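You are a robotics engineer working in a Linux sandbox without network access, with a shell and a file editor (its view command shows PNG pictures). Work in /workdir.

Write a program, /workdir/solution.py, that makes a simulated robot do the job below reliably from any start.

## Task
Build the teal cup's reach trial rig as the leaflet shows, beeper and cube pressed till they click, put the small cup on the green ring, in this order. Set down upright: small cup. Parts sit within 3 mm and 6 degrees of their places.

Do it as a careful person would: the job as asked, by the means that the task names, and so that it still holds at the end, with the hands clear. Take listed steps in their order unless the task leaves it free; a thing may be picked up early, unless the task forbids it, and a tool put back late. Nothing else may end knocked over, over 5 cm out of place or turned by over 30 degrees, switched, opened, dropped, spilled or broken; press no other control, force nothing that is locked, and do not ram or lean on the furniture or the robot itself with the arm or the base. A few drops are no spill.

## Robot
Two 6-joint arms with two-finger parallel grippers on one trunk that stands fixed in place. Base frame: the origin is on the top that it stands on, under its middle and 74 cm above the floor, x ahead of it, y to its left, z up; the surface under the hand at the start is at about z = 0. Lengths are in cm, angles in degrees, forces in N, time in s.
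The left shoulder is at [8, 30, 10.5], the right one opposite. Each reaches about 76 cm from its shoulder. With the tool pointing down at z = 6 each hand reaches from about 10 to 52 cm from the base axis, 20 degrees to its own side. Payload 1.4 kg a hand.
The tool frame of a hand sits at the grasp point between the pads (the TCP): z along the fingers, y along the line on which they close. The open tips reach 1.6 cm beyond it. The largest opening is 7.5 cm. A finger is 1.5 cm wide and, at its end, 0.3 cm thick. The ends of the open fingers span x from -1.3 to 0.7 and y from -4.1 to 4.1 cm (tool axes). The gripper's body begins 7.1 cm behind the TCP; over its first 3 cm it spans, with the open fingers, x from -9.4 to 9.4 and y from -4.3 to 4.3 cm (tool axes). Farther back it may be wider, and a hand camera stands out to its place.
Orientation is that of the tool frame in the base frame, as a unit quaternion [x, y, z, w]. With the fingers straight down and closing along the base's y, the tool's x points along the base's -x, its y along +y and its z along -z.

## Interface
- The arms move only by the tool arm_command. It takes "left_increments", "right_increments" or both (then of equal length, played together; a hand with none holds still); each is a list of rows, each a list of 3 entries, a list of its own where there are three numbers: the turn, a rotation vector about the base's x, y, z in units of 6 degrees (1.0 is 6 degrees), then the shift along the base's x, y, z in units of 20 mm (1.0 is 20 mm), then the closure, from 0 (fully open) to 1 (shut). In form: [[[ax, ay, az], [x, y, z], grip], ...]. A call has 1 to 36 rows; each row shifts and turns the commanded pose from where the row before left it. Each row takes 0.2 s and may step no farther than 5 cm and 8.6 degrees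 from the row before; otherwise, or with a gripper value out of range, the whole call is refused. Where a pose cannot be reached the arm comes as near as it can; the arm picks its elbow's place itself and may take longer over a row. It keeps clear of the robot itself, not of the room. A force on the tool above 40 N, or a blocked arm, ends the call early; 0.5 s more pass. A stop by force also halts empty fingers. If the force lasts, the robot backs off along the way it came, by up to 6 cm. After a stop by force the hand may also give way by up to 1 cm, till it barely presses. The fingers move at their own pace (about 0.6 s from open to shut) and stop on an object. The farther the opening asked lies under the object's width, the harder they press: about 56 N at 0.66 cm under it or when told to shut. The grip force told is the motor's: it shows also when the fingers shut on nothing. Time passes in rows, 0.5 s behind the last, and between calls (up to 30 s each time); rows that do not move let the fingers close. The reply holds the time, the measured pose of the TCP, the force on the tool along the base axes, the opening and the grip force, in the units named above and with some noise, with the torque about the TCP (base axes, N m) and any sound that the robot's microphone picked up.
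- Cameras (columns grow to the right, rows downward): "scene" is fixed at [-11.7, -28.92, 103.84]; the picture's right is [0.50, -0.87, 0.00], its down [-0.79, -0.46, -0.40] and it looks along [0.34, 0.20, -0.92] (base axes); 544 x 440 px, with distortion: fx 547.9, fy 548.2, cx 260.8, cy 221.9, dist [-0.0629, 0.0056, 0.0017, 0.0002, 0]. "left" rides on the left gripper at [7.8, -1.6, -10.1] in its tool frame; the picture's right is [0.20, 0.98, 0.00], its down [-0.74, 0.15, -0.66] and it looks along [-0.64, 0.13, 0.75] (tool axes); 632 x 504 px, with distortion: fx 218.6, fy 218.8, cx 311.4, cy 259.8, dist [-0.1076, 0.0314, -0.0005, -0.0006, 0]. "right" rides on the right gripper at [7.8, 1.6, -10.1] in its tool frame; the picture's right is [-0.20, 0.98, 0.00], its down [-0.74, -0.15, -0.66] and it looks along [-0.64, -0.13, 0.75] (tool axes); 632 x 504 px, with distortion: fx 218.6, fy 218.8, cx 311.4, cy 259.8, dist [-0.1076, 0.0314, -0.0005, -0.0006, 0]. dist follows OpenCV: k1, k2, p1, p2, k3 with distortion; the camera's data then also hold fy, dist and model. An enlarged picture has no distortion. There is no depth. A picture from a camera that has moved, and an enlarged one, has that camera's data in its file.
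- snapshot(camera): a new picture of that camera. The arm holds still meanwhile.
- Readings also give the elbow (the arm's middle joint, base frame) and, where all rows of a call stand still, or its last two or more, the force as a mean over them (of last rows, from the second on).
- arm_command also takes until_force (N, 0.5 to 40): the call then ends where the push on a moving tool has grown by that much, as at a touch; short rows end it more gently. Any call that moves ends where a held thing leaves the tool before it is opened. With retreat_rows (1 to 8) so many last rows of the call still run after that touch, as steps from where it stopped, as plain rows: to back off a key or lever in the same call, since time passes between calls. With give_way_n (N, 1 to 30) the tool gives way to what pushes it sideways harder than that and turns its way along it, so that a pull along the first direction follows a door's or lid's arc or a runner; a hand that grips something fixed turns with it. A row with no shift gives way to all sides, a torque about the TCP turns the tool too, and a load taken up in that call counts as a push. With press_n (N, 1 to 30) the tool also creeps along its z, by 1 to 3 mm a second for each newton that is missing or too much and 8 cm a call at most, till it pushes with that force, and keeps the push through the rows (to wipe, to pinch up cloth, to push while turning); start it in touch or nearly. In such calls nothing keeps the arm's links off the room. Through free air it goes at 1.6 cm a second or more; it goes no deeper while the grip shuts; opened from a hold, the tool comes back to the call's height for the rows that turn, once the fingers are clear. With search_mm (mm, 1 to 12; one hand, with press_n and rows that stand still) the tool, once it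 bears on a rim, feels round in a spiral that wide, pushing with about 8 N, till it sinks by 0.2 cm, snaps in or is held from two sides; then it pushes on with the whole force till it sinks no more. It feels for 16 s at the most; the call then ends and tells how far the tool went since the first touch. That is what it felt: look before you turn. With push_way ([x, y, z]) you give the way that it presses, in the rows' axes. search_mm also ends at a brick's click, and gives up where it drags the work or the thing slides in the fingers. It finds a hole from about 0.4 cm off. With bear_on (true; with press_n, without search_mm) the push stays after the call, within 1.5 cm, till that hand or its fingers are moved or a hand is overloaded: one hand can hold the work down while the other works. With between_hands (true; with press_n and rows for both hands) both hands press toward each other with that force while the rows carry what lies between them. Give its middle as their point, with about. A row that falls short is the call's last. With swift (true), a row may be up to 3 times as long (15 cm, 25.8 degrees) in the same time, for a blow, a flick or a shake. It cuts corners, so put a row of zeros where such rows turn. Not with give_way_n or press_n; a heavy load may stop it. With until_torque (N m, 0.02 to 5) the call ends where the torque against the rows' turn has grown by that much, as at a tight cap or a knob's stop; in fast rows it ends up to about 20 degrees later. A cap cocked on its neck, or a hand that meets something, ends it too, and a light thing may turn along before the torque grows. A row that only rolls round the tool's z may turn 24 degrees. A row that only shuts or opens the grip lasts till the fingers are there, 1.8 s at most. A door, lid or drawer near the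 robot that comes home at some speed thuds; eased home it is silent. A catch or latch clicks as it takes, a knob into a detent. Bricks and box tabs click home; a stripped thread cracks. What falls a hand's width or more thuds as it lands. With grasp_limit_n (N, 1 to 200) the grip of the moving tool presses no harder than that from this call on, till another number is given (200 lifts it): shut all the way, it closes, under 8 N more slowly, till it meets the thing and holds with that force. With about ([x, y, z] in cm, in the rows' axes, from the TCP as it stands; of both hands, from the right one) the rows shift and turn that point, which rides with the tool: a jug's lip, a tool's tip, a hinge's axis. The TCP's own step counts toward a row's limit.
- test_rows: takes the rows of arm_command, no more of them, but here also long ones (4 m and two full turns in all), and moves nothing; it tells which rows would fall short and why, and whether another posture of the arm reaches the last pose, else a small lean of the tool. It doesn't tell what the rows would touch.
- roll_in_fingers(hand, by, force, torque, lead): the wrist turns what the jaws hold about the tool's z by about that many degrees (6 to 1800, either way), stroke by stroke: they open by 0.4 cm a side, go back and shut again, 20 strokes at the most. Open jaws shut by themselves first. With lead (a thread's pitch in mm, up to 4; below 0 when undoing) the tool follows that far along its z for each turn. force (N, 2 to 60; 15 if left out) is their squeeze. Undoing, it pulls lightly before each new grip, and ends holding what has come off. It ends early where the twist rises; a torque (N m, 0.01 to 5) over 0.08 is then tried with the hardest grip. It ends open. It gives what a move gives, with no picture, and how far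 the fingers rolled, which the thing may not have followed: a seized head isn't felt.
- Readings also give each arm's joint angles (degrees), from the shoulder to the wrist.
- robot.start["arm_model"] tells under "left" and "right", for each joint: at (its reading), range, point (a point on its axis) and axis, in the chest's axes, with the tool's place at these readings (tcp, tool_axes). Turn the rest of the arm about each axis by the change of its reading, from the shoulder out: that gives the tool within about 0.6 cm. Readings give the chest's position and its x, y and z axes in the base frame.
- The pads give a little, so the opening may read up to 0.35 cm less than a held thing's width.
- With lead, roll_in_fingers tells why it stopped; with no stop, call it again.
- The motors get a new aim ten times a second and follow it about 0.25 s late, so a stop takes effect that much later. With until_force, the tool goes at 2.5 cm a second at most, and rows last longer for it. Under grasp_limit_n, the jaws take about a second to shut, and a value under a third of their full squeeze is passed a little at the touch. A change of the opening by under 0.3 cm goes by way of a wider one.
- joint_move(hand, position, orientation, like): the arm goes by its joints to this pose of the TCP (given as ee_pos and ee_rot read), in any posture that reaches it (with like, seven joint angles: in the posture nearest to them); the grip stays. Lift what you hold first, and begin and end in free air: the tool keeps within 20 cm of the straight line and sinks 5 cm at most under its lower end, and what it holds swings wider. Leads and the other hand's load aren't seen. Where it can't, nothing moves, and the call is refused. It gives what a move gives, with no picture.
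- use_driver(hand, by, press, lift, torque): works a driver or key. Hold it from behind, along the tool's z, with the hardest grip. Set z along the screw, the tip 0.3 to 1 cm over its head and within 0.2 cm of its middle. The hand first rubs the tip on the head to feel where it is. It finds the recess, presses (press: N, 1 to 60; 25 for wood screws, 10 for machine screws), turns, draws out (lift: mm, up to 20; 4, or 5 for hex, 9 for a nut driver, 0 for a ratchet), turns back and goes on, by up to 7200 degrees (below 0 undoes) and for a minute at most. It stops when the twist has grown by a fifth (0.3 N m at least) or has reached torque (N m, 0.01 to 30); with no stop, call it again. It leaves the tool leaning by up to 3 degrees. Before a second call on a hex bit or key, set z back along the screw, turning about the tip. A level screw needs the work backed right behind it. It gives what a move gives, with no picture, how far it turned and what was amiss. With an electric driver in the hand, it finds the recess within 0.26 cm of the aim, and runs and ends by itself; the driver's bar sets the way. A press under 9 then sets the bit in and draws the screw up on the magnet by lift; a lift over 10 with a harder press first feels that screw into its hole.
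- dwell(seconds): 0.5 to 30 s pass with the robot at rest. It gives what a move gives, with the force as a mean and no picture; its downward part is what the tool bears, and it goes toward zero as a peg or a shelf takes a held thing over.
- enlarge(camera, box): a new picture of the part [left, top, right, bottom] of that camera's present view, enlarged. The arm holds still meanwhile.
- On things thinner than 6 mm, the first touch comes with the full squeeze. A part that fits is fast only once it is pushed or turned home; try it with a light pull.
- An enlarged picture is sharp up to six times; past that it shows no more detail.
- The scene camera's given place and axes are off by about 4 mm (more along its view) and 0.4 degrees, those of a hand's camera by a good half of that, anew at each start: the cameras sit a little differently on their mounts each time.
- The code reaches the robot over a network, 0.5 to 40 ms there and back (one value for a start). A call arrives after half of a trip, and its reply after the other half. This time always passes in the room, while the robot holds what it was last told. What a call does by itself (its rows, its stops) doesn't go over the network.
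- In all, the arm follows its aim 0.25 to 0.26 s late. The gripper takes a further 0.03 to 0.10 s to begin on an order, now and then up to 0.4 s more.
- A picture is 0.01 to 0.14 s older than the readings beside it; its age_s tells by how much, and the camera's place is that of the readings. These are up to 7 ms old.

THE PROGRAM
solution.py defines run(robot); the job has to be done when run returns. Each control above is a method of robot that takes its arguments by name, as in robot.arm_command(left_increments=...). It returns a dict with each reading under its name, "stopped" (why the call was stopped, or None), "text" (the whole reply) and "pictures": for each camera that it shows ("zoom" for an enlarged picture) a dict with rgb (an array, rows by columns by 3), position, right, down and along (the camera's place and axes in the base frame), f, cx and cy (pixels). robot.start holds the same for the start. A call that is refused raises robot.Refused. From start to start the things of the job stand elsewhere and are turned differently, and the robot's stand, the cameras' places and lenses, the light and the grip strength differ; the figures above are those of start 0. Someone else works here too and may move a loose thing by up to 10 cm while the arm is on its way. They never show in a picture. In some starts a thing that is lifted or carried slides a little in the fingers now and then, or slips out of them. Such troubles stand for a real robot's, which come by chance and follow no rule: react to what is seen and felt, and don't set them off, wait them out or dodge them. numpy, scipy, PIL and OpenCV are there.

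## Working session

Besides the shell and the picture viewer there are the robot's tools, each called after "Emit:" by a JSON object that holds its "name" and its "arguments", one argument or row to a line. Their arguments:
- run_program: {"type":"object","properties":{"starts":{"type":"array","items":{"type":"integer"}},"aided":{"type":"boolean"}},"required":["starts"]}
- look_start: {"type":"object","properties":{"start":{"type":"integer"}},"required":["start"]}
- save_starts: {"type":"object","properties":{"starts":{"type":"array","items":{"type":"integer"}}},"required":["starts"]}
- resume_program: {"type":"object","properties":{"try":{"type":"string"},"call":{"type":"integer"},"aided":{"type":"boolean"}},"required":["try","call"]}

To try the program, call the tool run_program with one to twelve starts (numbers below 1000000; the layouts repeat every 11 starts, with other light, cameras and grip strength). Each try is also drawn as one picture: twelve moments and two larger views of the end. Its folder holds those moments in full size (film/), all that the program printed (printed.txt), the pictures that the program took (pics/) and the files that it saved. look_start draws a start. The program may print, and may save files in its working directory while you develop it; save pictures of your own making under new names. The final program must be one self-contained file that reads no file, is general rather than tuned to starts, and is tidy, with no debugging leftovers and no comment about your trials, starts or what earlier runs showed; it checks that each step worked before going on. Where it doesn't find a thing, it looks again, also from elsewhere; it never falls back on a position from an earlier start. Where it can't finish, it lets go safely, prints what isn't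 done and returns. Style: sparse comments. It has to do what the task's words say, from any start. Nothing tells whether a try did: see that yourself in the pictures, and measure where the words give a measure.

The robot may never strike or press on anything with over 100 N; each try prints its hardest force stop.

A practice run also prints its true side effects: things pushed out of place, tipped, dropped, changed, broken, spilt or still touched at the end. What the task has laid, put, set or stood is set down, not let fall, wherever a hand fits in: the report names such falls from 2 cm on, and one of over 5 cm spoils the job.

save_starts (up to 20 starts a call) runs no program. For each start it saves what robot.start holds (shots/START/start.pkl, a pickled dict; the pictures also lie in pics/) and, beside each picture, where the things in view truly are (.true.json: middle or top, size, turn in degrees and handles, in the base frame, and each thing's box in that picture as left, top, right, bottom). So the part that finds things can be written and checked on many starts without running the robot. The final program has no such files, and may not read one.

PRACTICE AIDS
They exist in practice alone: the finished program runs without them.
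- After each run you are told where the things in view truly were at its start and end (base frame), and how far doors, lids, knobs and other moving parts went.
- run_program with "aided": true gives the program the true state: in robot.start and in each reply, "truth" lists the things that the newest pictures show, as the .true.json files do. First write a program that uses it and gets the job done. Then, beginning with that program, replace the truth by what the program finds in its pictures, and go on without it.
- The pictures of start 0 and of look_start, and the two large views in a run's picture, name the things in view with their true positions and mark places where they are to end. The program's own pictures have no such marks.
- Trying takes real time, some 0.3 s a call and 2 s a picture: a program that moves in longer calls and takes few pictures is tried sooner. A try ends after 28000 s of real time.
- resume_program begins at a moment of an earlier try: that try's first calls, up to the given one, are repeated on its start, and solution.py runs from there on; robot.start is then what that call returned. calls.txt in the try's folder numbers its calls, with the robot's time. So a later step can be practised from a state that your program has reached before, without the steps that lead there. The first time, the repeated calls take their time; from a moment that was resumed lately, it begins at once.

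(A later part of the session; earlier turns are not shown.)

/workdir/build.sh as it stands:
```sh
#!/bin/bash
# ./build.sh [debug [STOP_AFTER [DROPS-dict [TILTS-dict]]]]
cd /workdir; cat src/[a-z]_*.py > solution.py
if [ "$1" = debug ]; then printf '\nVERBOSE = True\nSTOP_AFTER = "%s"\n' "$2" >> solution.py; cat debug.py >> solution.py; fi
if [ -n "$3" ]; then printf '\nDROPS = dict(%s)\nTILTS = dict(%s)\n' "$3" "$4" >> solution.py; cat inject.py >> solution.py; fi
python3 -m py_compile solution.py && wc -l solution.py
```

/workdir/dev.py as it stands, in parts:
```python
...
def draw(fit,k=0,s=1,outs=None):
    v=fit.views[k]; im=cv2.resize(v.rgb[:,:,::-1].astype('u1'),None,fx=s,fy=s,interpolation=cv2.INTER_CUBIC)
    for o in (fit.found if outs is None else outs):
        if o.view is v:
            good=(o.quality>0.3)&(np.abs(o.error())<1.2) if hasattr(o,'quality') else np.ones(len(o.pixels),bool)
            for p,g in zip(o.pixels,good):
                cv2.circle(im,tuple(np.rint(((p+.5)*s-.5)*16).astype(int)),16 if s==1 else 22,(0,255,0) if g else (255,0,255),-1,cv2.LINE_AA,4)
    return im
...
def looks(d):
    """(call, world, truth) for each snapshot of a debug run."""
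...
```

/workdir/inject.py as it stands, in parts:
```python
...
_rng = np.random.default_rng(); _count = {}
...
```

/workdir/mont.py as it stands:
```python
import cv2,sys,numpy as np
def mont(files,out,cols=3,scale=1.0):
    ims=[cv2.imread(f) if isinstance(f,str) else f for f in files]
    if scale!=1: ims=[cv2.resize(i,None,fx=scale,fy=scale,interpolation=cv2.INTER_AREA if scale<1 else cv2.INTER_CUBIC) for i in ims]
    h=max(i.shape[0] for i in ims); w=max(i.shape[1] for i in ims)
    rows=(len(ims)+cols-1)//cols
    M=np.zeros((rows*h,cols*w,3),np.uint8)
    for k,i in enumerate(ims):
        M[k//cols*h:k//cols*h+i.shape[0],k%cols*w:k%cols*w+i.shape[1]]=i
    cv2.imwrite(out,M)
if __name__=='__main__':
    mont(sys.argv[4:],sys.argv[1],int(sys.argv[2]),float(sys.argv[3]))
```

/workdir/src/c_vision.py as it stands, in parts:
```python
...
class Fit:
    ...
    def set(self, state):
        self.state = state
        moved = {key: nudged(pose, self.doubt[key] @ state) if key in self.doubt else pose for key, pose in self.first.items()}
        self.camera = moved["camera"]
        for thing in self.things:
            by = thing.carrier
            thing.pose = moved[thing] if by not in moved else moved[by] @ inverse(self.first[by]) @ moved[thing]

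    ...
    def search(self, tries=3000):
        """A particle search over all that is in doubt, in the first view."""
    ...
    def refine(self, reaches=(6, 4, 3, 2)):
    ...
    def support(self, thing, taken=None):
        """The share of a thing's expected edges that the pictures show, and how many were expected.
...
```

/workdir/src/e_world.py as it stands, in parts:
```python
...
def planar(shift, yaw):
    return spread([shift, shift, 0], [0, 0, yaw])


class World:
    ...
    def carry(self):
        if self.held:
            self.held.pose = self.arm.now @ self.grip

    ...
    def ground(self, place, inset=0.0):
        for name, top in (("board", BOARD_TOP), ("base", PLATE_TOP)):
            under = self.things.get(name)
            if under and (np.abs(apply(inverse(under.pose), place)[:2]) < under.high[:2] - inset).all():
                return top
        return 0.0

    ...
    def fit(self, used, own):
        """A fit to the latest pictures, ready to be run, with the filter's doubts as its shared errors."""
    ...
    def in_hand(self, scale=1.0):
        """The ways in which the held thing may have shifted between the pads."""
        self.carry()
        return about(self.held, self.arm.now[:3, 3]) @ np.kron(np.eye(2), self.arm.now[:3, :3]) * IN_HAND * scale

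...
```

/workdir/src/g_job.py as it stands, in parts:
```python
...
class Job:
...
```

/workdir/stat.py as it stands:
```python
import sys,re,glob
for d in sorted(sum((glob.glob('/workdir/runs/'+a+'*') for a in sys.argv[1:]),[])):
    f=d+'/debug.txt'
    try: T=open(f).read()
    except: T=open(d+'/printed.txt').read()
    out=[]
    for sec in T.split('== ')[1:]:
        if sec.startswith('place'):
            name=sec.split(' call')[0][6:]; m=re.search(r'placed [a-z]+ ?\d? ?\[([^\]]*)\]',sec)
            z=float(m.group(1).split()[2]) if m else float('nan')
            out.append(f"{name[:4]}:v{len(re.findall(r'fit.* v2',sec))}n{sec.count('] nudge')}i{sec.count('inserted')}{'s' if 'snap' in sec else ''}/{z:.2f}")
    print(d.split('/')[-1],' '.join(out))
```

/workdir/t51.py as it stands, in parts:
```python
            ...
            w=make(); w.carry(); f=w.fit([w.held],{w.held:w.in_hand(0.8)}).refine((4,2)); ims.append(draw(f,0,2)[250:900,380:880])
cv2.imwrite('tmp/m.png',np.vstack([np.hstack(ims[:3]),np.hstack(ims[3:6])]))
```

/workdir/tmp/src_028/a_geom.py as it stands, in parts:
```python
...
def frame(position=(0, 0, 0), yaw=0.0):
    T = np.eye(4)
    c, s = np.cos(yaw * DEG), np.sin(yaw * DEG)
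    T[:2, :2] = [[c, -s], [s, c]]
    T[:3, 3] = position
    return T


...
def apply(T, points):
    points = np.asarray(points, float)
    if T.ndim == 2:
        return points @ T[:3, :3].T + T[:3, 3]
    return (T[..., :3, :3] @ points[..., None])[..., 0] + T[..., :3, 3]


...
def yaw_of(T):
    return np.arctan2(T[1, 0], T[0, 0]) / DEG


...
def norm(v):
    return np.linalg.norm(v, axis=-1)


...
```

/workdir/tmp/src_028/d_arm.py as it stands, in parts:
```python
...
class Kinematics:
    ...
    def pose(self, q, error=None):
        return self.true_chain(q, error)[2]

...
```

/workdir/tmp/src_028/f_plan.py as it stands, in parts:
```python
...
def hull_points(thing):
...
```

```bash
cd /workdir && grep -H "MOVED" runs/01[5-9]*/debug.txt runs/020*/debug.txt runs/02[89]*/debug.txt | sed 's/debug.txt:   !! MOVED//; s/runs\///' | cut -c1-130 | awk '{k=$1; n[k]++; if(n[k]<=2) print}'; python3 stat.py 029 | tail -30
```

```text
017_start31/ 4 blue beeper [ 17.4 -19.6   2. ] -> [ 20.2 -18.4   2. ] -90.0 0
017_start31/ 9 orange screen [24.  -9.6  4.6] -> [23.9 -9.1  4.6] -91.0 1
018_start108/ 193 marker cube [ 17.5 -13.1   2.6] -> [24.3 -9.2  2.6] -84.0 0
018_start109/ 41 marker cube [27.5  7.6  2.6] -> [27.5  7.   2.6] -87.0 0
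018_start112/ 4 orange screen [35.3  8.6  4.6] -> [35.4  9.7  4.6] -95.0 0
020_start118/ 152 marker cube [19.9 -6.5  2.6] -> [ 16.2 -10.9   2.6] -107.0 0
028_start127/ 8 blue beeper [22.5 -1.5  2. ] -> [24.8  0.5  2. ] -85.0 0
028_start128/ 165 marker cube [ 28.6 -12.5   2.6] -> [35.1 -9.9  2.6] -98.0 0
029_start140/ 6 blue beeper [ 18.6 -12.8   2. ] -> [ 21.3 -11.5   2. ] -104.0 0
029_start145/ 6 blue beeper [28.  -0.8  2. ] -> [30.9  0.   2. ] -92.0 0
029_start126 beep:v2n4i1s/0.01 post:v3n3i1/-0.01 post:v3n5i1/-0.01 scre:v3n5i1/0.00 rail:v3n4i1/0.01 cube:v2n5i1s/0.01 cup:v4n5i1/0.00
029_start135 beep:v2n4i1s/0.01 post:v3n1i1/-0.01 post:v3n2i1/-0.01 scre:v3n1i1/0.01 rail:v3n9i1/0.01 cube:v2n3i1s/0.01 cup:v3n2i1/0.00
029_start136 beep:v2n3i1s/0.01 post:v5n9i2/-0.00 post:v3n5i1/-0.01 scre:v3n4i1/0.00 rail:v3n5i1/0.02 cube:v2n5i1s/-0.01 cup:v3n4i1/0.00
029_start137 beep:v2n3i1s/0.01 post:v3n5i1/-0.01 post:v3n4i1/-0.01 scre:v3n6i1/0.00 rail:v3n5i1/0.02 cube:v2n5i1s/0.01 cup:v3n2i1/0.00
029_start138 beep:v2n4i1s/0.01 post:v3n3i1/-0.00 post:v5n12i2/-0.01 scre:v3n3i1/0.00 rail:v3n3i1/0.01 cube:v2n7i1s/-0.00 cup:v3n3i1/0.00
029_start139 beep:v2n3i1s/0.00 post:v3n8i1/-0.01 post:v5n11i2/-0.01 scre:v3n4i1/0.00 rail:v3n3i1/0.02 cube:v2n6i1s/-0.00 cup:v3n4i1/0.00
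029_start140 beep:v2n4i1s/0.01 post:v3n3i1/-0.01 post:v3n4i1/-0.01 scre:v3n3i1/0.00 rail:v3n4i1/0.02 cube:v2n3i1s/0.00 cup:v3n3i1/0.00
029_start141 beep:v2n5i1s/0.01 post:v3n3i1/-0.01 post:v3n3i1/-0.00 scre:v3n5i1/0.00 rail:v3n5i1/0.01 cube:v2n7i1s/0.02 cup:v4n5i1/0.00
029_start142 beep:v2n4i1s/0.01 post:v3n3i1/-0.00 post:v3n7i1/-0.00 scre:v6n8i2/0.00 rail:v3n2i1/0.02 cube:v2n5i1s/-0.00 cup:v3n2i1/0.00
029_start143 beep:v2n2i1s/0.01 post:v3n7i1/-0.00 post:v3n6i1/-0.01 scre:v5n10i2/0.00 rail:v3n3i1/0.01 cube:v2n4i1s/0.01 cup:v3n3i1/0.00
029_start144 beep:v2n3i1s/0.01 post:v3n4i1/-0.00 post:v3n7i1/-0.00 scre:v3n4i1/0.00 rail:v5n7i2/0.03 cube:v2n4i1s/0.00 cup:v3n2i1/-0.00
029_start145 beep:v2n2i1s/0.00 post:v9n17i4/-0.00 post:v3n5i1/-0.01 scre:v3n4i1/0.00 rail:v3n3i1/0.02 cube:v2n4i1s/0.01 cup:v3n3i1/-0.00
```

```bash
cd /workdir && python3 stat.py 028 | grep -o "post:[^ ]*" | tr '\n' ' '; echo; sed -n '/== place post/,/placed post/p' runs/029_start145/debug.txt | grep -v "^  fit.* v1" | cut -c1-200 | sed 's/lead \[[^]]*\]//; s/at \[[^]]*\]//; s/dcam.*//' | head -90
```

```text
post:v3n4i1/-0.00 post:v5n12i2/-0.01 post:v3n8i1/-0.01 post:v3n5i1/-0.01 post:v5n7i2/-0.00 post:v3n3i1/-0.01 post:v3n7i1/-0.01 post:v26n45i8/nan post:v18n27i8/-0.00 post:v5n8i2/-0.00 post:v3n8i1/-0.01 post:v3n6i1/-0.01 post:v3n4i1/-0.00 post:v5n7i2/-0.01 post:v3n4i1/-0.01 post:v3n4i1/-0.01 post:v3n4i1/-0.00 post:v3n6i1/-0.00 post:v3n6i1/-0.01 post:v3n7i1/-0.00 post:v3n4i1/-0.01 post:v3n4i1/-0.00 post:v3n6i1/-0.01 post:v3n2i1/-0.00 post:v3n5i1/-0.01 
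== place post 2 call 40 t=79.8 cpu=42
    [41] travel   F [1.7 0.3 0.5] w 1.94 rel [0.03 0.02 4.65] tilt [-0.04  0.31] yaw 0.3
   !! SCAN 42 post 2 0.3
     grip [2.69 0.02 6.77] d [-0.18  0.   -0.07 -0.02 -0.57 -0.01] rel [-0.13  0.    4.5 ] tilt [ 0.12 -0.27] yaw 0.3
     grip [2.67 0.02 6.77] d [-0.01 -0.   -0.   -0.   -0.08 -0.  ] rel [-0.22  0.07  4.57] tilt [ 0.53 -0.43] yaw 0.5
  fit26 [43] v2 base:0.77/434 post 2:0.58/169 beeper:0.75/45 
     grip [2.61 0.03 6.8 ] d [-0.07  0.01  0.02 -0.05 -0.39 -0.  ] rel [-0.32  0.1   4.46] tilt [ 1.02 -0.82] yaw 0.5
    [44] straight   F [2.1 0.3 0. ] w 1.94 rel [-0.15 -0.09  2.52] tilt [ 0.04 -0.29] yaw 0.0
    [45] nudge   F [-0.3  0.4 -1.8] w 1.94 rel [-0.02 -0.03  2.5 ] tilt [-0.16 -0.34] yaw 0.5
     grip [2.64 0.02 6.78] d [ 0.04 -0.01 -0.01  0.03  0.14 -0.03] rel [ 0.03 -0.03  2.49] tilt [-0.34 -0.2 ] yaw 0.5
     grip [2.65 0.01 6.78] d [ 0.   -0.   -0.    0.01  0.01 -0.01] rel [-0.02 -0.12  2.58] tilt [-0.19 -0.23] yaw 0.6
  fit29 [47] v2 base:0.78/502 post 2:0.63/181 beeper:0.77/42 
     grip [2.6  0.03 6.79] d [-0.04  0.01  0.01 -0.04 -0.22 -0.01] rel [-0.07 -0.1   2.54] tilt [-0.01 -0.55] yaw 0.7
    [48] nudge   F [ 0.1  0.3 -0.4] w 1.94 rel [0.04 0.11 2.34] tilt [ 0.04 -0.35] yaw -0.1
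    [49] nudge   F [ 0.1 -0.7  0.2] w 1.94 rel [0.04 0.04 2.46] tilt [0.06 0.04] yaw -0.6
    [50] nudge   F [-0.3 -0.6 -1. ] w 1.94 rel [0.03 0.   2.46] tilt [-0.03 -0.01] yaw 0.2
    [51] nudge   F [ 2.  -0.3  5.5] w 1.94 rel [ 0.02 -0.01  2.06] tilt [-0.48 -0.04] yaw 0.2
    [52] push   F [0.3 0.  3.5] w 1.94 rel [ 0.09 -0.06  2.05] tilt [-0.38 -0.  ] yaw 0.1
    [53] push   F [ 0.6 -0.3  6.2] w 1.94 rel [ 0.13 -0.09  2.03] tilt [-0.34  0.2 ] yaw 0.1
    [54] push   F [-0.8  0.4  0.7] w 1.94 rel [ 0.05 -0.08  2.08] tilt [-0.33  0.01] yaw 0.1
     grip [2.67 0.02 6.77] d [ 0.07 -0.01 -0.02  0.02  0.33 -0.01] rel [ 0.13 -0.07  2.06] tilt [-0.47  0.34] yaw 0.1
     grip [2.68 0.02 6.77] d [ 0.01 -0.   -0.    0.    0.06 -0.  ] rel [ 0.19 -0.07  2.08] tilt [-0.46  0.45] yaw 0.0
  fit32 [56] v2 base:0.71/481 post 2:0.66/169 beeper:0.76/42 
     grip [2.7  0.04 6.76] d [ 0.01  0.02 -0.01 -0.09  0.13  0.03] rel [ 0.23 -0.08  2.06] tilt [-0.33  0.56] yaw -0.0
   inserted False
    [57] straight   F [ 0.2 -0.8 -2. ] w 1.94 rel [ 0.26 -0.11  2.69] tilt [-0.27  0.51] yaw -0.1
    [58] straight   F [-0.3  0.1  0.7] w 1.94 rel [0.09 0.28 2.57] tilt [-0.38  0.15] yaw 0.0
    [59] nudge   F [-0.1 -0.2 -0.2] w 1.94 rel [0.01 0.02 2.55] tilt [0.16 0.06] yaw -0.1
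     grip [2.66 0.03 6.77] d [-0.04 -0.01  0.01  0.05 -0.31 -0.04] rel [-0.03  0.03  2.55] tilt [ 0.11 -0.25] yaw -0.1
     grip [2.65 0.02 6.77] d [-0.01 -0.    0.    0.01 -0.05 -0.01] rel [-0.01  0.06  2.56] tilt [ 0.07 -0.25] yaw -0.1
  fit35 [61] v2 base:0.80/495 post 2:0.61/181 beeper:0.76/42 
     grip [2.61 0.03 6.79] d [-0.05  0.    0.02 -0.01 -0.23 -0.01] rel [-0.06  0.07  2.54] tilt [ 0.17 -0.53] yaw -0.0
    [62] nudge   F [ 0.8 -0.2 -0.6] w 1.94 rel [0.11 0.05 2.5 ] tilt [ 0.16 -0.02] yaw -0.0
    [63] nudge   F [ 0.5 -0.7 -0.1] w 1.94 rel [-0.01 -0.04  2.46] tilt [0.42 0.  ] yaw -0.0
    [64] nudge   F [ 1.6 -1.4  5.7] w 1.94 rel [ 0.03 -0.08  2.05] tilt [ 0.21 -0.02] yaw -0.1
    [65] push   F [1.5 0.9 3.7] w 1.94 rel [ 0.06 -0.15  2.06] tilt [ 0.29 -0.  ] yaw -0.2
    [66] push   F [-0.2  0.3  7.1] w 1.94 rel [ 0.1  -0.21  2.01] tilt [0.39 0.19] yaw -0.1
    [67] push   F [ 0.8 -1.2  1.9] w 1.94 rel [-0.02 -0.2   2.1 ] tilt [0.36 0.02] yaw -0.1
     grip [2.61 0.02 6.79] d [ 0.   -0.01  0.    0.03 -0.04 -0.03] rel [-0.02 -0.19  2.09] tilt [ 0.28 -0.02] yaw -0.1
     grip [2.61 0.01 6.79] d [-0.   -0.    0.    0.01 -0.01 -0.01] rel [-0.03 -0.22  2.12] tilt [ 0.33 -0.02] yaw -0.1
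  fit38 [69] v2 base:0.73/495 post 2:0.65/173 beeper:0.75/42 
     grip [2.59 0.02 6.8 ] d [-0.02  0.01  0.01  0.01 -0.04  0.02] rel [-0.05 -0.22  2.1 ] tilt [ 0.34 -0.11] yaw -0.2
   inserted False
    [70] straight   F [-0.8  0.6 -0.9] w 1.94 rel [-0.1  -0.38  2.57] tilt [ 0.62 -0.14] yaw -0.1
    [71] straight   F [-1.2  0.2 -1.6] w 1.94 rel [-0.03 -0.16  2.55] tilt [ 0.22 -0.03] yaw 0.3
    [72] nudge   F [ 0.3 -0.6 -0.6] w 1.94 rel [-0.01 -0.09  2.44] tilt [ 0.33 -0.02] yaw -0.2
    [73] nudge   F [ 0.3  0.4 -0.8] w 1.94 rel [ 0.07 -0.02  2.57] tilt [-0.15 -0.08] yaw 0.4
     grip [2.64 0.02 6.78] d [ 0.05 -0.   -0.02  0.01  0.18 -0.02] rel [ 0.12 -0.02  2.56] tilt [-0.25  0.1 ] yaw 0.4
     grip [2.64 0.02 6.77] d [ 0.   -0.   -0.   -0.    0.01 -0.  ] rel [ 0.1  -0.06  2.58] tilt [-0.19  0.12] yaw 0.4
  fit41 [75] v2 base:0.78/487 post 2:0.61/182 beeper:0.76/42 
     grip [2.61 0.03 6.78] d [-0.04  0.01  0.01 -0.04 -0.2   0.  ] rel [ 0.05 -0.07  2.57] tilt [-0.11 -0.13] yaw 0.4
    [76] nudge   F [ 0.3 -0.1  0.1] w 1.94 rel [ 0.03 -0.1   2.54] tilt [-0.04 -0.13] yaw 0.4
    [77] nudge   F [0.6 0.1 5.4] w 1.94 rel [-0.01 -0.21  2.07] tilt [-0.19 -0.16] yaw 0.3
    [78] push   F [-1.   0.2  3.6] w 1.94 rel [ 0.06 -0.29  2.09] tilt [-0.07 -0.06] yaw 0.3
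    [79] push   F [-0.2  0.6  6.7] w 1.94 rel [ 0.07 -0.32  2.05] tilt [-0.02  0.05] yaw 0.3
    [80] push   F [0.1 0.7 1.3] w 1.94 rel [-0.02 -0.28  2.08] tilt [-0.05 -0.09] yaw 0.3
     grip [2.61 0.02 6.78] d [ 0.   -0.01 -0.01  0.03 -0.09 -0.03] rel [-0.01 -0.26  2.09] tilt [-0.12 -0.17] yaw 0.3
     grip [2.61 0.02 6.78] d [-0.   -0.   -0.    0.01 -0.03 -0.01] rel [-0.01 -0.27  2.13] tilt [-0.07 -0.18] yaw 0.4
  fit44 [82] v2 base:0.72/502 post 2:0.66/174 beeper:0.75/42 
     grip [2.59 0.02 6.78] d [-0.01  0.01  0.01  0.01 -0.03  0.02] rel [-0.01 -0.26  2.12] tilt [-0.07 -0.27] yaw 0.3
   inserted False
    [83] straight   F [-0.1  0.1 -1.1] w 1.94 rel [-0.06 -0.28  2.65] tilt [-0.06 -0.31] yaw 0.3
    [84] straight   F [-1.4 -0.7 -2. ] w 1.94 rel [ 0.03 -0.06  2.47] tilt [ 0.2  -0.01] yaw -0.2
     grip [2.64 0.02 6.77] d [ 0.04 -0.01 -0.01  0.01  0.16 -0.01] rel [ 0.08 -0.05  2.46] tilt [0.12 0.16] yaw -0.2
     grip [2.64 0.01 6.77] d [ 0.   -0.   -0.    0.    0.02 -0.  ] rel [ 0.1  -0.11  2.48] tilt [0.18 0.21] yaw -0.2
  fit47 [86] v2 base:0.73/488 post 2:0.60/182 beeper:0.76/42 
     grip [2.6  0.03 6.78] d [-0.04  0.01  0.01 -0.02 -0.15  0.03] rel [ 0.07 -0.09  2.47] tilt [0.29 0.03] yaw -0.2
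    [87] nudge   F [-0.8 -0.8 -1.1] w 1.94 rel [ 0.04 -0.01  2.48] tilt [0.13 0.01] yaw -0.2
    [88] nudge   F [ 1.  -0.6 -1. ] w 1.94 rel [ 0.05 -0.01  2.49] tilt [ 0.05 -0.02] yaw -0.0
    [89] nudge   F [ 0.7 -0.1 -0.6] w 1.94 rel [0.04 0.06 2.49] tilt [-0.18 -0.05] yaw 0.6
    [90] nudge   F [ 0.5  0.5 -0.7] w 1.94 rel [-0.07 -0.01  1.51] tilt [-0.06 -0.32] yaw 0.2
    [91] straight   F [ 0.4 -0.6  0.6] w 1.94 rel [-0.07 -0.03  0.1 ] tilt [-0.14 -0.24] yaw 0.1
    [92] push   F [-0.8 -1.   2.5] w 1.94 rel [-0.07 -0.13 -0.1 ] tilt [ 0.2  -0.15] yaw 0.3
    [93] push   F [-0.1 -0.4  8.7] w 1.94 rel [-0.02 -0.06 -0.14] tilt [ 0.04 -0.05] yaw 0.3
    [94] push   F [-0.5 -0.5  0. ] w 1.94 rel [-0.1  -0.06 -0.08] tilt [ 0.07 -0.24] yaw 0.3
     grip [2.65 0.01 6.76] d [ 0.04 -0.02 -0.02  0.07  0.19 -0.02] rel [-0.05 -0.04 -0.09] tilt [-0.18 -0.03] yaw 0.3
     grip [2.66 0.01 6.76] d [ 0.01 -0.   -0.    0.01  0.04 -0.  ] rel [-0.03 -0.01 -0.06] tilt [-0.19  0.09] yaw 0.3
  fit50 [96] v2 base:0.71/532 post 2:0.66/122 beeper:0.74/42 
     grip [2.61 0.02 6.78] d [-0.04  0.02  0.03 -0.04 -0.13  0.04] rel [-0.08 -0.01 -0.09] tilt [-0.06 -0.05] yaw 0.3
   inserted True
    [97] jaws   F [0.5 0.4 0.4] w 3.42 
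    [98] straight   F [-0.3  0.2 -1.1] w 3.42 
   placed post 2 [ 0. -0. -0.] [-0.02 -0.3 ] err [-3.42  0.03  0.42  0.58  0.9  -2.29  0.06 -0.06  0.39  0.68]
== place post 1 call 111 t=191.9 cpu=83
    [112] travel   F [ 1.1  1.2 -0.4] w 1.92 rel [-0.11 -0.08  4.74] tilt [ 0.01 -0.19] yaw 0.5
     grip [4.02 0.04 6.23] d [ 0.1   0.02 -0.01 -0.03  0.55  0.02] rel [-0.11 -0.18  4.75] tilt [ 0.59 -0.07] yaw 0.4
     grip [4.04 0.04 6.21] d [ 0.02  0.   -0.01 -0.    0.11  0.  ] rel [-0.21 -0.29  4.68] tilt [0.54 0.11] yaw 0.8
  fit58 [114] v2 base:0.77/391 post 1:0.61/187 post 2:0.66/50 beeper:0.83/29 
     grip [4.01 0.05 6.21] d [-0.03  0.01 -0.01 -0.07 -0.17 -0.02] rel [-0.19 -0.25  4.64] tilt [0.08 0.12] yaw 0.8
    [115] straight   F [0.5 0.2 0.6] w 1.92 rel [0.04 0.01 2.67] tilt [-0.22 -0.09] yaw -0.2
```

```bash
cd /workdir && cat >> inject.py <<'EOF'
if DROPS.get('shift'):
    _pick = Job.pick; _shifted = set()
    def pick(s, t):
        if t.name not in _shifted and t.kind in DROPS['shift'].split():
            _shifted.add(t.name)
            for _ in range(300):
                a = _rng.uniform(0, 2 * np.pi); d = _rng.uniform(2, 9.5) * np.array([np.cos(a), np.sin(a), 0]); yaw = _rng.uniform(-15, 15)
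                if t.kind == 'screen': d, yaw = t.pose[:3, 0] * _rng.uniform(1, 2.5) * _rng.choice([-1, 1]), 0
                new = frame(t.place + d, yaw_of(t.pose) + yaw); P = apply(new, hull_points(t))
                free = all(norm(P[:, None, :2] - apply(o.pose, hull_points(o))[:, :2]).min() > 1.2 for o in s.things.values() if o is not t and (o.kind != 'board' or t.kind == 'cup'))
                if free and s.world.ground(new[:3, 3]) == s.world.ground(t.place) and 12 < new[0, 3] < 34: break
            print('   !! SHIFT', t.name, d.round(1), round(yaw)); t.pose = new
        _pick(s, t)
    Job.pick = pick
EOF
./build.sh debug none "shift='cup rail screen cube post'" && cp -r src tmp/src_029
```

```text
1979 solution.py
```

Emit:
{"name": "run_program", "arguments": {
  "starts": [146,147,148,149,150,151],
  "aided": true
}}

```text
start 146: the program ran to its end; ended at 1061 s after 639 calls; force stops 0; side effects: none; picture: runs/030_start146/film.png
truly, at the start (base frame, cm): trial base middle [22.6, -44.6, 1.8], turned -107.0 degrees; slotted post middle [21.5, -2.6, 6.3], turned -90.0 degrees; slotted post middle [21.5, -9.1, 6.3], turned -90.0 degrees; orange screen middle [27.9, -11.1, 4.6], turned -90.0 degrees; top rail middle [14.4, -10.1, 2.3], turned -90.0 degrees; marker cube middle [21.4, -14.6, 2.6], turned -90.0 degrees; blue beeper middle [21.4, -21.1, 2.0], turned -90.0 degrees; small cup middle [25.6, -67.4, 4.1], turned -95.0 degrees; green ring top [19.0, -47.7, 1.4], turned -107.0 degrees; foam windscreen middle [42.0, -31.7, 3.7], turned -26.0 degrees; microphone middle [47.5, -34.4, 2.8], turned -26.0 degrees; microphone mute button middle [50.6, -36.0, 4.3], slid to -0.0 (shut 0.0, open 0.2); cereal bowl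 middle [52.0, 27.0, 3.4], turned -90.0 degrees; blue wooden block middle [28.0, 20.0, 2.0], turned -93.0 degrees; green wooden block middle [22.0, 30.0, 2.0], turned -59.0 degrees; yellow corn tub middle [23.0, 42.0, 2.8], turned -60.0 degrees
truly, at the end (base frame, cm): trial base middle [22.6, -44.6, 1.8], turned -107.0 degrees; slotted post middle [30.2, -38.5, 6.9], turned -107.0 degrees; slotted post middle [25.5, -53.8, 6.9], turned 73.0 degrees; orange screen middle [27.9, -46.1, 7.4], turned 73.0 degrees; top rail middle [27.8, -46.1, 12.9], turned -107.0 degrees; marker cube middle [27.8, -46.1, 15.0], turned 72.0 degrees; blue beeper middle [22.5, -38.3, 2.6], turned -153.0 degrees; small cup middle [19.2, -47.7, 5.5], turned -69.0 degrees; green ring top [19.0, -47.7, 1.4], turned -107.0 degrees; yellow corn tub middle [23.0, 42.0, 2.8], turned -60.0 degrees; grey tray middle [47.0, 53.0, 1.8], turned 0.0 degrees; green wooden block middle [22.0, 30.0, 2.0], turned -59.0 degrees; cereal bowl middle [52.0, 27.0, 3.4], turned -90.0 degrees; blue wooden block middle [28.0, 20.0, 2.0], turned -93.0 degrees; foam windscreen middle [42.0, -31.7, 3.7], turned -26.0 degrees; red tomato tub middle [41.3, -59.5, 4.1], turned 25.0 degrees
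truly, parts that move: microphone mute button slides from 0 (shut) to 2 (open) mm: -0 at the start, -0 to -0 on the way, -0 at the end
OK    !! MOVED 6 blue beeper [ 21.4 -21.1   2. ] -> [ 23.8 -19.2   2. ] -88.0 0
   !! SHIFT post 2 [2.3 1.5 0. ] -1
   !! find post 2
   !! find post 2
   !! EXAM 46 post 2 [20.7 -8.3  6.3] 0 False true ([21.5, -9.1, 6.3], -90.0, 0)
   !! SHIFT post 1 [ 2.7 -2.6  0. ] -5
   !! SHIFT screen [-0.1  2.3 -0. ] 0
   !! SLID screen [ 0.36  0.02 -0.51 -0.46  6.47 -0.34]
   !! SLID screen [ 2.35 -0.04 -1.21 -0.58  5.28 -0.63]
   !! SLID screen [ 0.22  0.01 -0.28  1.21  8.08  0.71]
   !! SHIFT rail [2.3 2.3 0. ] -12
Setback: the rail did not go into its place.
Setback: the rail did not go into its place.
Setback: the rail did not go into its place.
   !! SLID rail [ 1.17 -0.    0.04 -0.03  0.19  0.06]
Setback: the arm was held up (it fell short).
   !! SHIFT cube [-3.5  4.9  0. ] -14
   !! find cube
   !! EXAM 577 cube [ 21.  -13.6   2.6] 0 False true ([21.4, -14.6, 2.6], -90.0, 0)
   !! SHIFT cup [

start 147: the program ran to its end; ended at 1403 s after 907 calls; force stops 0; side effects: none; picture: runs/030_start147/film.png
truly, at the start (base frame, cm): trial base middle [24.1, -19.8, 1.8], turned -93.0 degrees; slotted post middle [27.6, 19.6, 6.3], turned -97.0 degrees; slotted post middle [26.8, 13.2, 6.3], turned -97.0 degrees; orange screen middle [33.0, 10.4, 4.6], turned -97.0 degrees; top rail middle [19.7, 13.1, 2.3], turned -97.0 degrees; marker cube middle [26.1, 7.7, 2.6], turned -97.0 degrees; blue beeper middle [25.3, 1.3, 2.0], turned -97.0 degrees; small cup middle [28.2, -44.7, 4.1], turned -133.0 degrees; yellow wooden block middle [33.0, 29.0, 2.0], turned -76.0 degrees; blue wooden block middle [28.0,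 40.0, 2.0], turned -93.0 degrees; trial rig leaflet middle [53.0, 16.5, 13.3], turned -90.0 degrees; red tomato tub middle [45.2, -44.9, 4.1], turned -36.0 degrees; microphone mute button middle [50.6, -16.0, 4.3], slid to -0.0 (shut 0.0, open 0.2); red wooden block middle [23.0, 32.0, 2.0], turned -110.0 degrees; microphone middle [47.5, -14.4, 2.8], turned -26.0 degrees; foam windscreen middle [42.0, -11.7, 3.7], turned -26.0 degrees
truly, at the end (base frame, cm): trial base middle [24.2, -19.8, 1.8], turned -93.0 degrees; slotted post middle [30.2, -12.2, 6.9], turned 177.0 degrees; slotted post middle [29.3, -28.2, 6.9], turned -92.0 degrees; orange screen middle [33.2, 12.1, 4.6], turned -98.0 degrees; top rail middle [19.7, 13.1, 2.3], turned -97.0 degrees; marker cube middle [26.1, 7.7, 2.6], turned -97.0 degrees; blue beeper middle [22.6, -13.7, 2.6], turned -111.0 degrees; small cup middle [28.2, -44.7, 4.1], turned -133.0 degrees; green ring top [21.5, -23.7, 1.4], turned -93.0 degrees; blue wooden block middle [28.0, 40.0, 2.0], turned -93.0 degrees; green wooden block middle [22.0, 50.0, 2.0], turned -59.0 degrees; yellow corn tub middle [23.0, 62.0, 2.8], turned -60.0 degrees; cereal bowl middle [52.0, 47.0, 3.4], turned -90.0 degrees; red wooden block middle [23.0, 32.0, 2.0], turned -110.0 degrees; yellow wooden block middle [33.0, 29.0, 2.0], turned -76.0 degrees; foam windscreen middle [42.0, -11.7, 3.7], turned -26.0 degrees
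truly, parts that move: microphone mute button slides from 0 (shut) to 2 (open) mm: -0 at the start, -0 to -0 on the way, -0 at the end
OK    !! SHIFT post 2 [ 2.6 -1.1  0. ] 2
   !! SHIFT post 1 [ 2.5 -6.3  0. ] -15
   !! find post 1
   !! EXAM 72 post 1 [27.7 19.7  6.3] 0 False true ([27.6, 19.6, 6.3], -97.0, 0)
   !! SHIFT screen [ 0.2  2.  -0. ] 0
   !! SLID screen [ 0.34 -0.02 -0.34 -0.51  5.7  -1.1 ]
   !! SLID screen [ 2.16 -0.07 -1.25  0.77  6.27  0.4 ]
   !! SLID screen [ 0.36 -0.08 -0.84  0.08 11.96 -0.64]
Setback: the screen did not go into its place.
Setback: the arm was held up (it fell short).
Setback: the screen did not go into its place.
Setback: the screen did not go into its place.
Setback: the screen did not go into its place.
Setback: the arm was held up (it fell short).
Setback: the screen did not go into its place.
Setback: the screen is not seen in the hand.
Stopped: too many setbacks.
Not in place: cube, screen, rail, cup

start 148: the program ran to its end; ended at 1222 s after 756 calls; force stops 0; side effects: none; picture: runs/030_start148/film.png
truly, at the start (base frame, cm): trial base middle [21.8, -34.9, 1.8], turned -94.0 degrees; slotted post middle [20.3, 7.8, 6.3], turned -98.0 degrees; slotted post middle [19.4, 1.4, 6.3], turned -98.0 degrees; orange screen middle [25.5, -1.6, 4.6], turned -98.0 degrees; top rail middle [12.3, 1.4, 2.3], turned -98.0 degrees; marker cube middle [18.6, -4.1, 2.6], turned -98.0 degrees; blue beeper middle [17.6, -10.5, 2.0], turned -98.0 degrees; small cup middle [25.4, -57.1, 4.1], turned -130.0 degrees; green ring top [19.0, -38.7, 1.4], turned -94.0 degrees; foam windscreen middle [42.0, -21.7, 3.7], turned -26.0 degrees; microphone middle [47.5, -24.4, 2.8], turned -26.0 degrees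; microphone mute button middle [50.6, -26.0, 4.3], slid to -0.0 (shut 0.0, open 0.2); blue wooden block middle [28.0, 30.0, 2.0], turned -93.0 degrees; yellow wooden block middle [33.0, 19.0, 2.0], turned -76.0 degrees; cereal bowl middle [52.0, 37.0, 3.4], turned -90.0 degrees; red wooden block middle [23.0, 22.0, 2.0], turned -110.0 degrees
truly, at the end (base frame, cm): trial base middle [21.8, -34.9, 1.8], turned -94.0 degrees; slotted post middle [27.8, -27.3, 6.9], turned -94.0 degrees; slotted post middle [26.7, -43.3, 6.9], turned 175.0 degrees; orange screen middle [27.2, -35.3, 7.4], turned 86.0 degrees; top rail middle [12.4, 2.8, 2.3], turned -98.0 degrees; marker cube middle [18.6, -4.1, 2.6], turned -98.0 degrees; blue beeper middle [20.2, -28.8, 2.6], turned -125.0 degrees; small cup middle [25.4, -57.1, 4.1], turned -130.0 degrees; green ring top [19.0, -38.7, 1.4], turned -94.0 degrees; yellow corn tub middle [23.0, 52.0, 2.8], turned -60.0 degrees; green wooden block middle [22.0, 40.0, 2.0], turned -59.0 degrees; blue wooden block middle [28.0, 30.0, 2.0], turned -93.0 degrees; cereal bowl middle [52.0, 37.0, 3.4], turned -90.0 degrees; grey tray middle [47.0, 63.0, 1.8], turned 0.0 degrees; red wooden block middle [23.0, 22.0, 2.0], turned -110.0 degrees; yellow wooden block middle [33.0, 19.0, 2.0], turned -76.0 degrees
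truly, parts that move: microphone mute button slides from 0 (shut) to 2 (open) mm: -0 at the start, -0 to -0 on the way, -0 at the end
OK    !! SHIFT post 2 [ 9.1 -0.9  0. ] 3
   !! find post 2
   !! find post 2
   !! EXAM 45 post 2 [20.8  1.1  6.3] 0 False true ([19.4, 1.4, 6.3], -98.0, 0)
   !! SHIFT post 1 [ 8.8 -3.4  0. ] 10
   !! find post 1
   !! EXAM 86 post 1 [22.   7.5  6.3] 0 False true ([20.3, 7.8, 6.3], -98.0, 0)
   !! SHIFT screen [-0.3 -1.7  0. ] 0
   !! SLID screen [-0.89  0.08  0.1  -0.11  0.5   0.23]
   !! SHIFT rail [3.2 1.6 0. ] -10
Setback: the rail did not go into its place.
Setback: the rail did not go into its place.
Setback: the rail did not go into its place.
Setback: the arm was held up (it fell short).
Setback: the arm was held up (out of reach).
Setback: the arm was held up (out of reach).
Setback: the rail did not go into its place.
   !! SLID rail [ 0.87 -0.07  0.18  0.09  2.47  0.59]
Setback: the rail did not go into its place.
Stopped: too many setbacks.
Setback: the arm was held up (it fell

start 149: the program ran to its end; ended at 541 s after 256 calls; force stops 0; side effects: none; picture: runs/030_start149/film.png
truly, at the start (base frame, cm): trial base middle [22.9, -18.2, 1.8], turned -93.0 degrees; slotted post middle [21.9, 17.0, 6.3], turned -88.0 degrees; slotted post middle [22.1, 10.5, 6.3], turned -88.0 degrees; orange screen middle [28.7, 8.7, 4.6], turned -88.0 degrees; top rail middle [15.2, 9.2, 2.3], turned -88.0 degrees; marker cube middle [22.3, 5.0, 2.6], turned -88.0 degrees; blue beeper middle [22.5, -1.5, 2.0], turned -88.0 degrees; small cup middle [25.3, -45.2, 4.1], turned -128.0 degrees; green ring top [20.2, -22.1, 1.4], turned -93.0 degrees; yellow wooden block middle [33.0, 29.0, 2.0],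 turned -76.0 degrees; blue wooden block middle [28.0, 40.0, 2.0], turned -93.0 degrees; trial rig leaflet middle [53.0, 16.5, 13.3], turned -90.0 degrees; microphone mute button middle [50.6, -16.0, 4.3], slid to -0.0 (shut 0.0, open 0.2); red wooden block middle [23.0, 32.0, 2.0], turned -110.0 degrees; microphone middle [47.5, -14.4, 2.8], turned -26.0 degrees; foam windscreen middle [42.0, -11.7, 3.7], turned -26.0 degrees
truly, at the end (base frame, cm): trial base middle [22.9, -18.2, 1.8], turned -93.0 degrees; slotted post middle [28.8, -10.5, 6.9], turned -93.0 degrees; slotted post middle [27.9, -26.5, 6.9], turned 177.0 degrees; orange screen middle [28.3, -18.6, 7.4], turned -93.0 degrees; top rail middle [28.3, -18.5, 12.9], turned -93.0 degrees; marker cube middle [28.3, -18.5, 15.0], turned -93.0 degrees; blue beeper middle [21.2, -12.1, 2.6], turned -95.0 degrees; small cup middle [20.2, -22.0, 5.5], turned -67.0 degrees; green ring top [20.2, -22.1, 1.4], turned -93.0 degrees; blue wooden block middle [28.0, 40.0, 2.0], turned -93.0 degrees; green wooden block middle [22.0, 50.0, 2.0], turned -59.0 degrees; yellow corn tub middle [23.0, 62.0, 2.8], turned -60.0 degrees; cereal bowl middle [52.0, 47.0, 3.4], turned -90.0 degrees; red wooden block middle [23.0, 32.0, 2.0], turned -110.0 degrees; yellow wooden block middle [33.0, 29.0, 2.0], turned -76.0 degrees; foam windscreen middle [42.0, -11.7, 3.7], turned -26.0 degrees
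truly, parts that move: microphone mute button slides from 0 (shut) to 2 (open) mm: -0 at the start, -0 to -0 on the way, -0 at the end
OK    !! MOVED 8 blue beeper [22.5 -1.5  2. ] -> [25.   0.3  2. ] -89.0 0
   !! find beeper
   !! EXAM 12 beeper [24.5  0.9  2. ] 0 False true ([25.0, 0.3, 2.0], -89.0, 0)
   !! SHIFT post 2 [3.9 0.2 0. ] 14
   !! find post 2
   !! EXAM 45 post 2 [21.4 11.   6.3] 0 False true ([22.1, 10.5, 6.3], -88.0, 0)
   !! SHIFT post 1 [-0.1 -5.8  0. ] -8
   !! find post 1
   !! EXAM 78 post 1 [21.  17.3  6.3] 0 False true ([21.9, 17.0, 6.3], -88.0, 0)
   !! SHIFT screen [-0.1  1.4 -0. ] 0
   !! SHIFT rail [-0.  -2.4  0. ] 10
   !! SHIFT cube [ 7.5 -4.1  0. ] -1
   !! find cube
   !! EXAM 180 cube [21.7  5.3  2.6] 0 False true ([22.2, 4.8, 2.6], -92.0, 0)
   !! 190 arm_command stopped in row 10 (right hand): the held thing left the tool; the commanded pose is now the measurSetback: the arm was held up (stopped in row 10 (right hand): the held thing left the tool; the commanded pose is now th   !! find

start 150: the program ran to its end; ended at 429 s after 226 calls; force stops 0; side effects: none; picture: runs/030_start150/film.png
truly, at the start (base frame, cm): trial base middle [23.2, -41.6, 1.8], turned -90.0 degrees; slotted post middle [30.4, -0.7, 6.3], turned -99.0 degrees; slotted post middle [29.4, -7.1, 6.3], turned -99.0 degrees; orange screen middle [35.5, -10.0, 4.6], turned -99.0 degrees; top rail middle [22.3, -7.0, 2.3], turned -99.0 degrees; marker cube middle [28.6, -12.5, 2.6], turned -99.0 degrees; blue beeper middle [27.6, -19.0, 2.0], turned -99.0 degrees; small cup middle [26.7, -63.5, 4.1], turned -97.0 degrees; green ring top [20.7, -45.6, 1.4], turned -90.0 degrees; foam windscreen middle [42.0, -31.7, 3.7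], turned -26.0 degrees; microphone middle [47.5, -34.4, 2.8], turned -26.0 degrees; microphone mute button middle [50.6, -36.0, 4.3], slid to -0.0 (shut 0.0, open 0.2); cereal bowl middle [52.0, 27.0, 3.4], turned -90.0 degrees; blue wooden block middle [28.0, 20.0, 2.0], turned -93.0 degrees; green wooden block middle [22.0, 30.0, 2.0], turned -59.0 degrees; yellow corn tub middle [23.0, 42.0, 2.8], turned -60.0 degrees
truly, at the end (base frame, cm): trial base middle [23.2, -41.6, 1.8], turned -90.0 degrees; slotted post middle [28.8, -33.7, 6.9], turned -90.0 degrees; slotted post middle [28.7, -49.7, 6.9], turned 180.0 degrees; orange screen middle [28.7, -41.7, 7.4], turned 89.0 degrees; top rail middle [28.7, -41.7, 12.9], turned -90.0 degrees; marker cube middle [28.7, -41.7, 15.0], turned 90.0 degrees; blue beeper middle [21.3, -35.6, 2.6], turned -137.0 degrees; small cup middle [20.8, -45.7, 5.5], turned -86.0 degrees; green ring top [20.7, -45.6, 1.4], turned -90.0 degrees; yellow corn tub middle [23.0, 42.0, 2.8], turned -60.0 degrees; grey tray middle [47.0, 53.0, 1.8], turned 0.0 degrees; green wooden block middle [22.0, 30.0, 2.0], turned -59.0 degrees; cereal bowl middle [52.0, 27.0, 3.4], turned -90.0 degrees; foam windscreen middle [42.0, -31.7, 3.7], turned -26.0 degrees; blue wooden block middle [28.0, 20.0, 2.0], turned -93.0 degrees; microphone middle [47.5, -34.4, 2.8], turned -26.0 degrees
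truly, parts that move: microphone mute button slides from 0 (shut) to 2 (open) mm: -0 at the start, -0 to -0 on the way, -0 at the end; speaker volume up button slides from 0 (shut) to 2 (open) mm: -0 at the start, -0 to -0 on the way, -0 at the end
OK    !! SHIFT post 2 [-2.2  2.5  0. ] -8
   !! find post 2
   !! EXAM 39 post 2 [29.  -7.2  6.3] 0 False true ([29.4, -7.1, 6.3], -99.0, 0)
   !! SHIFT post 1 [0.1 2.5 0. ] -2
   !! SHIFT screen [ 0.2  1.4 -0. ] 0
   !! SHIFT rail [3.  1.6 0. ] -8
   !! SHIFT cube [-0.1 -2.8  0. ] -10
   !! SHIFT cup [2.5 1.2 0. ] -5

start 151: the program ran to its end; ended at 480 s after 246 calls; force stops 0; side effects: none; picture: runs/030_start151/film.png
truly, at the start (base frame, cm): trial base middle [23.4, -36.0, 1.8], turned -92.0 degrees; slotted post middle [22.3, 5.3, 6.3], turned -102.0 degrees; slotted post middle [21.0, -1.1, 6.3], turned -102.0 degrees; orange screen middle [27.0, -4.4, 4.6], turned -102.0 degrees; top rail middle [14.0, -0.7, 2.3], turned -102.0 degrees; marker cube middle [19.9, -6.5, 2.6], turned -102.0 degrees; blue beeper middle [18.6, -12.8, 2.0], turned -102.0 degrees; small cup middle [23.9, -56.7, 4.1], turned -82.0 degrees; green ring top [20.8, -39.9, 1.4], turned -92.0 degrees; foam windscreen middle [42.0, -21.7, 3.7], turned -26.0 degrees; microphone middle [47.5, -24.4, 2.8], turned -26.0 degrees; microphone mute button middle [50.6, -26.0, 4.3], slid to -0.0 (shut 0.0, open 0.2); blue wooden block middle [28.0, 30.0, 2.0], turned -93.0 degrees; yellow wooden block middle [33.0, 19.0, 2.0], turned -76.0 degrees; cereal bowl middle [52.0, 37.0, 3.4], turned -90.0 degrees; red wooden block middle [23.0, 22.0, 2.0], turned -110.0 degrees
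truly, at the end (base frame, cm): trial base middle [23.4, -36.0, 1.8], turned -92.0 degrees; slotted post middle [29.1, -28.1, 6.9], turned 178.0 degrees; slotted post middle [28.7, -44.1, 6.9], turned -92.0 degrees; orange screen middle [28.9, -36.1, 7.4], turned 88.0 degrees; top rail middle [29.0, -36.2, 12.9], turned -92.0 degrees; marker cube middle [29.0, -36.2, 15.0], turned 178.0 degrees; blue beeper middle [21.6, -29.9, 2.6], turned -134.0 degrees; small cup middle [20.9, -39.8, 5.5], turned -37.0 degrees; green ring top [20.8, -39.9, 1.4], turned -92.0 degrees; yellow corn tub middle [23.0, 52.0, 2.8], turned -60.0 degrees; green wooden block middle [22.0, 40.0, 2.0], turned -59.0 degrees; blue wooden block middle [28.0, 30.0, 2.0], turned -93.0 degrees; grey tray middle [47.0, 63.0, 1.8], turned 0.0 degrees; cereal bowl middle [52.0, 37.0, 3.4], turned -90.0 degrees; red wooden block middle [23.0, 22.0, 2.0], turned -110.0 degrees; yellow wooden block middle [33.0, 19.0, 2.0], turned -76.0 degrees
truly, parts that move: microphone mute button slides from 0 (shut) to 2 (open) mm: -0 at the start, -0 to -0 on the way, -0 at the end; speaker volume up button slides from 0 (shut) to 2 (open) mm: -0 at the start, -0 to -0 on the way, -0 at the end
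OK    !! SHIFT post 2 [2.7 1.7 0. ] 0
   !! SHIFT post 1 [-4.3 -6.8  0. ] 9
   !! find post 1
   !! EXAM 71 post 1 [22.7  5.5  6.3] 0 False true ([22.3, 5.3, 6.3], -102.0, 0)
   !! SHIFT screen [ 0.5  2.2 -0. ] 0
   !! SLID screen [ 1.17  0.   -0.29 -0.27 -1.    0.1 ]
   !! SHIFT rail [ 1.8 -1.7  0. ] -7
   !! SHIFT cube [-0.5  2.8  0. ] -1
   !! 177 arm_command stopped in row 9 (right hand): the held thing left the tool; the commanded pose is now the measureSetback: the arm was held up (stopped in row 9 (right hand): the held thing left the tool; the commanded pose is now the   !! find cube
   !! EXAM 184 cube [22.5 -9.1  2.6] 0 False true ([22.3, -9.3, 2.6], -115.0, 0)
   !! SHIFT cup [7.7 2.2 0. ] 9
   !! find cup
   !! EXAM 216 cup [ 23.5 -56.5   4. ] 0 False true ([23.9, -56.7, 4.1], -82.0, 0)
```

```bash
cd /workdir && cat > t54.py <<'EOF'
from dev import *
ims=[]
for d,n in (('runs/030_start147','screen'),('runs/030_start146','screen'),('runs/030_start148','rail')):
    L=list(looks(d)); i=[k for k,l in enumerate(L) if l[1]['held']==n][0]
    for k in (i-2,i,i+1):
        c,s,make,truth=L[k]; w=make(); w.carry(); t=w.things[n]
        f=w.fit([t],{t:w.in_hand() if w.held else planar(0.3,2)}).search().refine(); im=draw(f,0,1)[:420,60:560].copy()
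        cv2.putText(im,f'{d[-3:]} {c} {f.support(t)[0]:.2f}',(5,15),0,0.5,(255,255,255),1); ims.append(im)
cv2.imwrite('tmp/m.png',np.vstack([np.hstack(ims[k:k+3]) for k in (0,3,6)]))
EOF
OMP_NUM_THREADS=1 python3 t54.py; sed -n '/== pick screen/,/== place screen/p' runs/030_start147/debug.txt | cut -c1-170 | sed 's/lead \[[^]]*\]//' | head -24;  sed -n '/== pick rail/,/== place rail/p' runs/030_start148/debug.txt | cut -c1-170 | sed 's/lead \[[^]]*\]//' | head -24
```

```text
== pick screen call 102 t=188.7 cpu=85
   grasp yaw 83 lean 25
    [103] travel at [33.32 12.22 11.95]  F [-1.1 -2.  -0.2] w 2.63 
  fit67 [104] v1 board:0.66/69 cube:0.62/72 screen:0.40/65 rail:0.69/36 dcam [ 0.15 -0.06 -0.06] [ 0.15  0.04 -0.07]
  fit68 [104] v1 board:0.66/69 cube:0.62/72 screen:0.44/58 rail:0.69/36 dcam [ 0.15 -0.06 -0.06] [ 0.15  0.03 -0.07]
  fit69 [105] v2 board:0.61/177 cube:0.73/191 screen:0.38/162 rail:0.62/70 dcam [-0.01 -0.01 -0.05] [ 0.07  0.06 -0.11]
    [106] straight at [33.39 12.33 10.38]  F [2.3 3.2 0.8] w 2.63 
    [107] straight at [33.27 12.29  5.71]  F [3.4 3.5 0.6] w 2.63 
  fit70 [108] v1 board:0.66/76 screen:0.42/72 dcam [ 0.07 -0.06 -0.02] [-0.07 -0.07  0.17]
    [109] nudge at [33.41 12.29  5.62]  F [-0.4 -1.5 -0.5] w 2.63 
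    [110] jaws at [33.39 12.41  5.68]  F [0.2 0.8 0.2] w 0.38 
    [111] straight at [33.43 12.4   8.77]  F [-2.  -1.5 -0.8] w 0.37 
  fit71 [112] v1 screen:0.45/42 dcam [0. 0. 0.] [0. 0. 0.]
  fit72 [112] v1 screen:0.45/42 dcam [0. 0. 0.] [0. 0. 0.]
     grip [1.86 0.03 4.47] d [ 0.03  0.03  0.   -0.13  0.28  0.07] 
== place screen call 112 t=204.1 cpu=90
== pick rail call 147 t=325.5 cpu=173
   grasp yaw 70 lean -10
    [148] travel at [17.1   3.09  7.24]  F [-1.1 -2.6 -0.6] w 5.09 
  fit186 [149] v1 board:0.67/70 cube:0.88/94 rail:0.00/102 dcam [0.02 0.07 0.05] [-0.08 -0.12 -0.12]
  fit187 [149] v1 board:0.70/69 cube:0.88/94 rail:0.61/41 dcam [0.01 0.08 0.03] [-0.09 -0.16 -0.15]
  fit188 [150] v2 board:0.68/160 cube:0.92/222 rail:0.67/103 dcam [-0.05 -0.   -0.06] [ 0.04 -0.24 -0.03]
   grasp yaw 79 lean 0
    [151] travel at [14.15  3.37  7.26]  F [-0.2  2.2  0.6] w 5.09 
  fit189 [152] v1 board:0.79/83 cube:0.98/94 rail:0.68/99 dcam [-0.1  -0.05  0.06] [-0.15 -0.03 -0.1 ]
  fit190 [153] v2 board:0.76/189 cube:0.97/238 rail:0.69/264 dcam [-0.03  0.02 -0.02] [-0.03 -0.07 -0.08]
    [154] straight at [14.11  3.42  6.03]  F [-0.4  0.3  0.9] w 5.09 
    [155] straight at [13.93  3.4   2.76]  F [0.7 0.8 0.5] w 5.09 
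  fit191 [156] v1 board:0.65/86 rail:0.68/115 dcam [-0.1  -0.02  0.08] [-0.08 -0.12 -0.01]
    [157] nudge at [14.03  3.34  2.87]  F [ 0.  -0.4  0.2] w 5.09 
    [158] jaws at [14.04  3.35  2.88]  F [ 0.8  0.5 -0.3] w 2.79 
    [159] straight at [13.97  3.4   5.57]  F [-0.1  0.3 -0.6] w 2.79 
  fit192 [160] v1 rail:0.75/66 dcam [0. 0. 0.] [0. 0. 0.]
     grip [-0.24  0.02  2.09] d [ 0.04  0.02  0.05  0.03  1.1  -0.17] 
== place rail call 160 t=346.2 cpu=180
```

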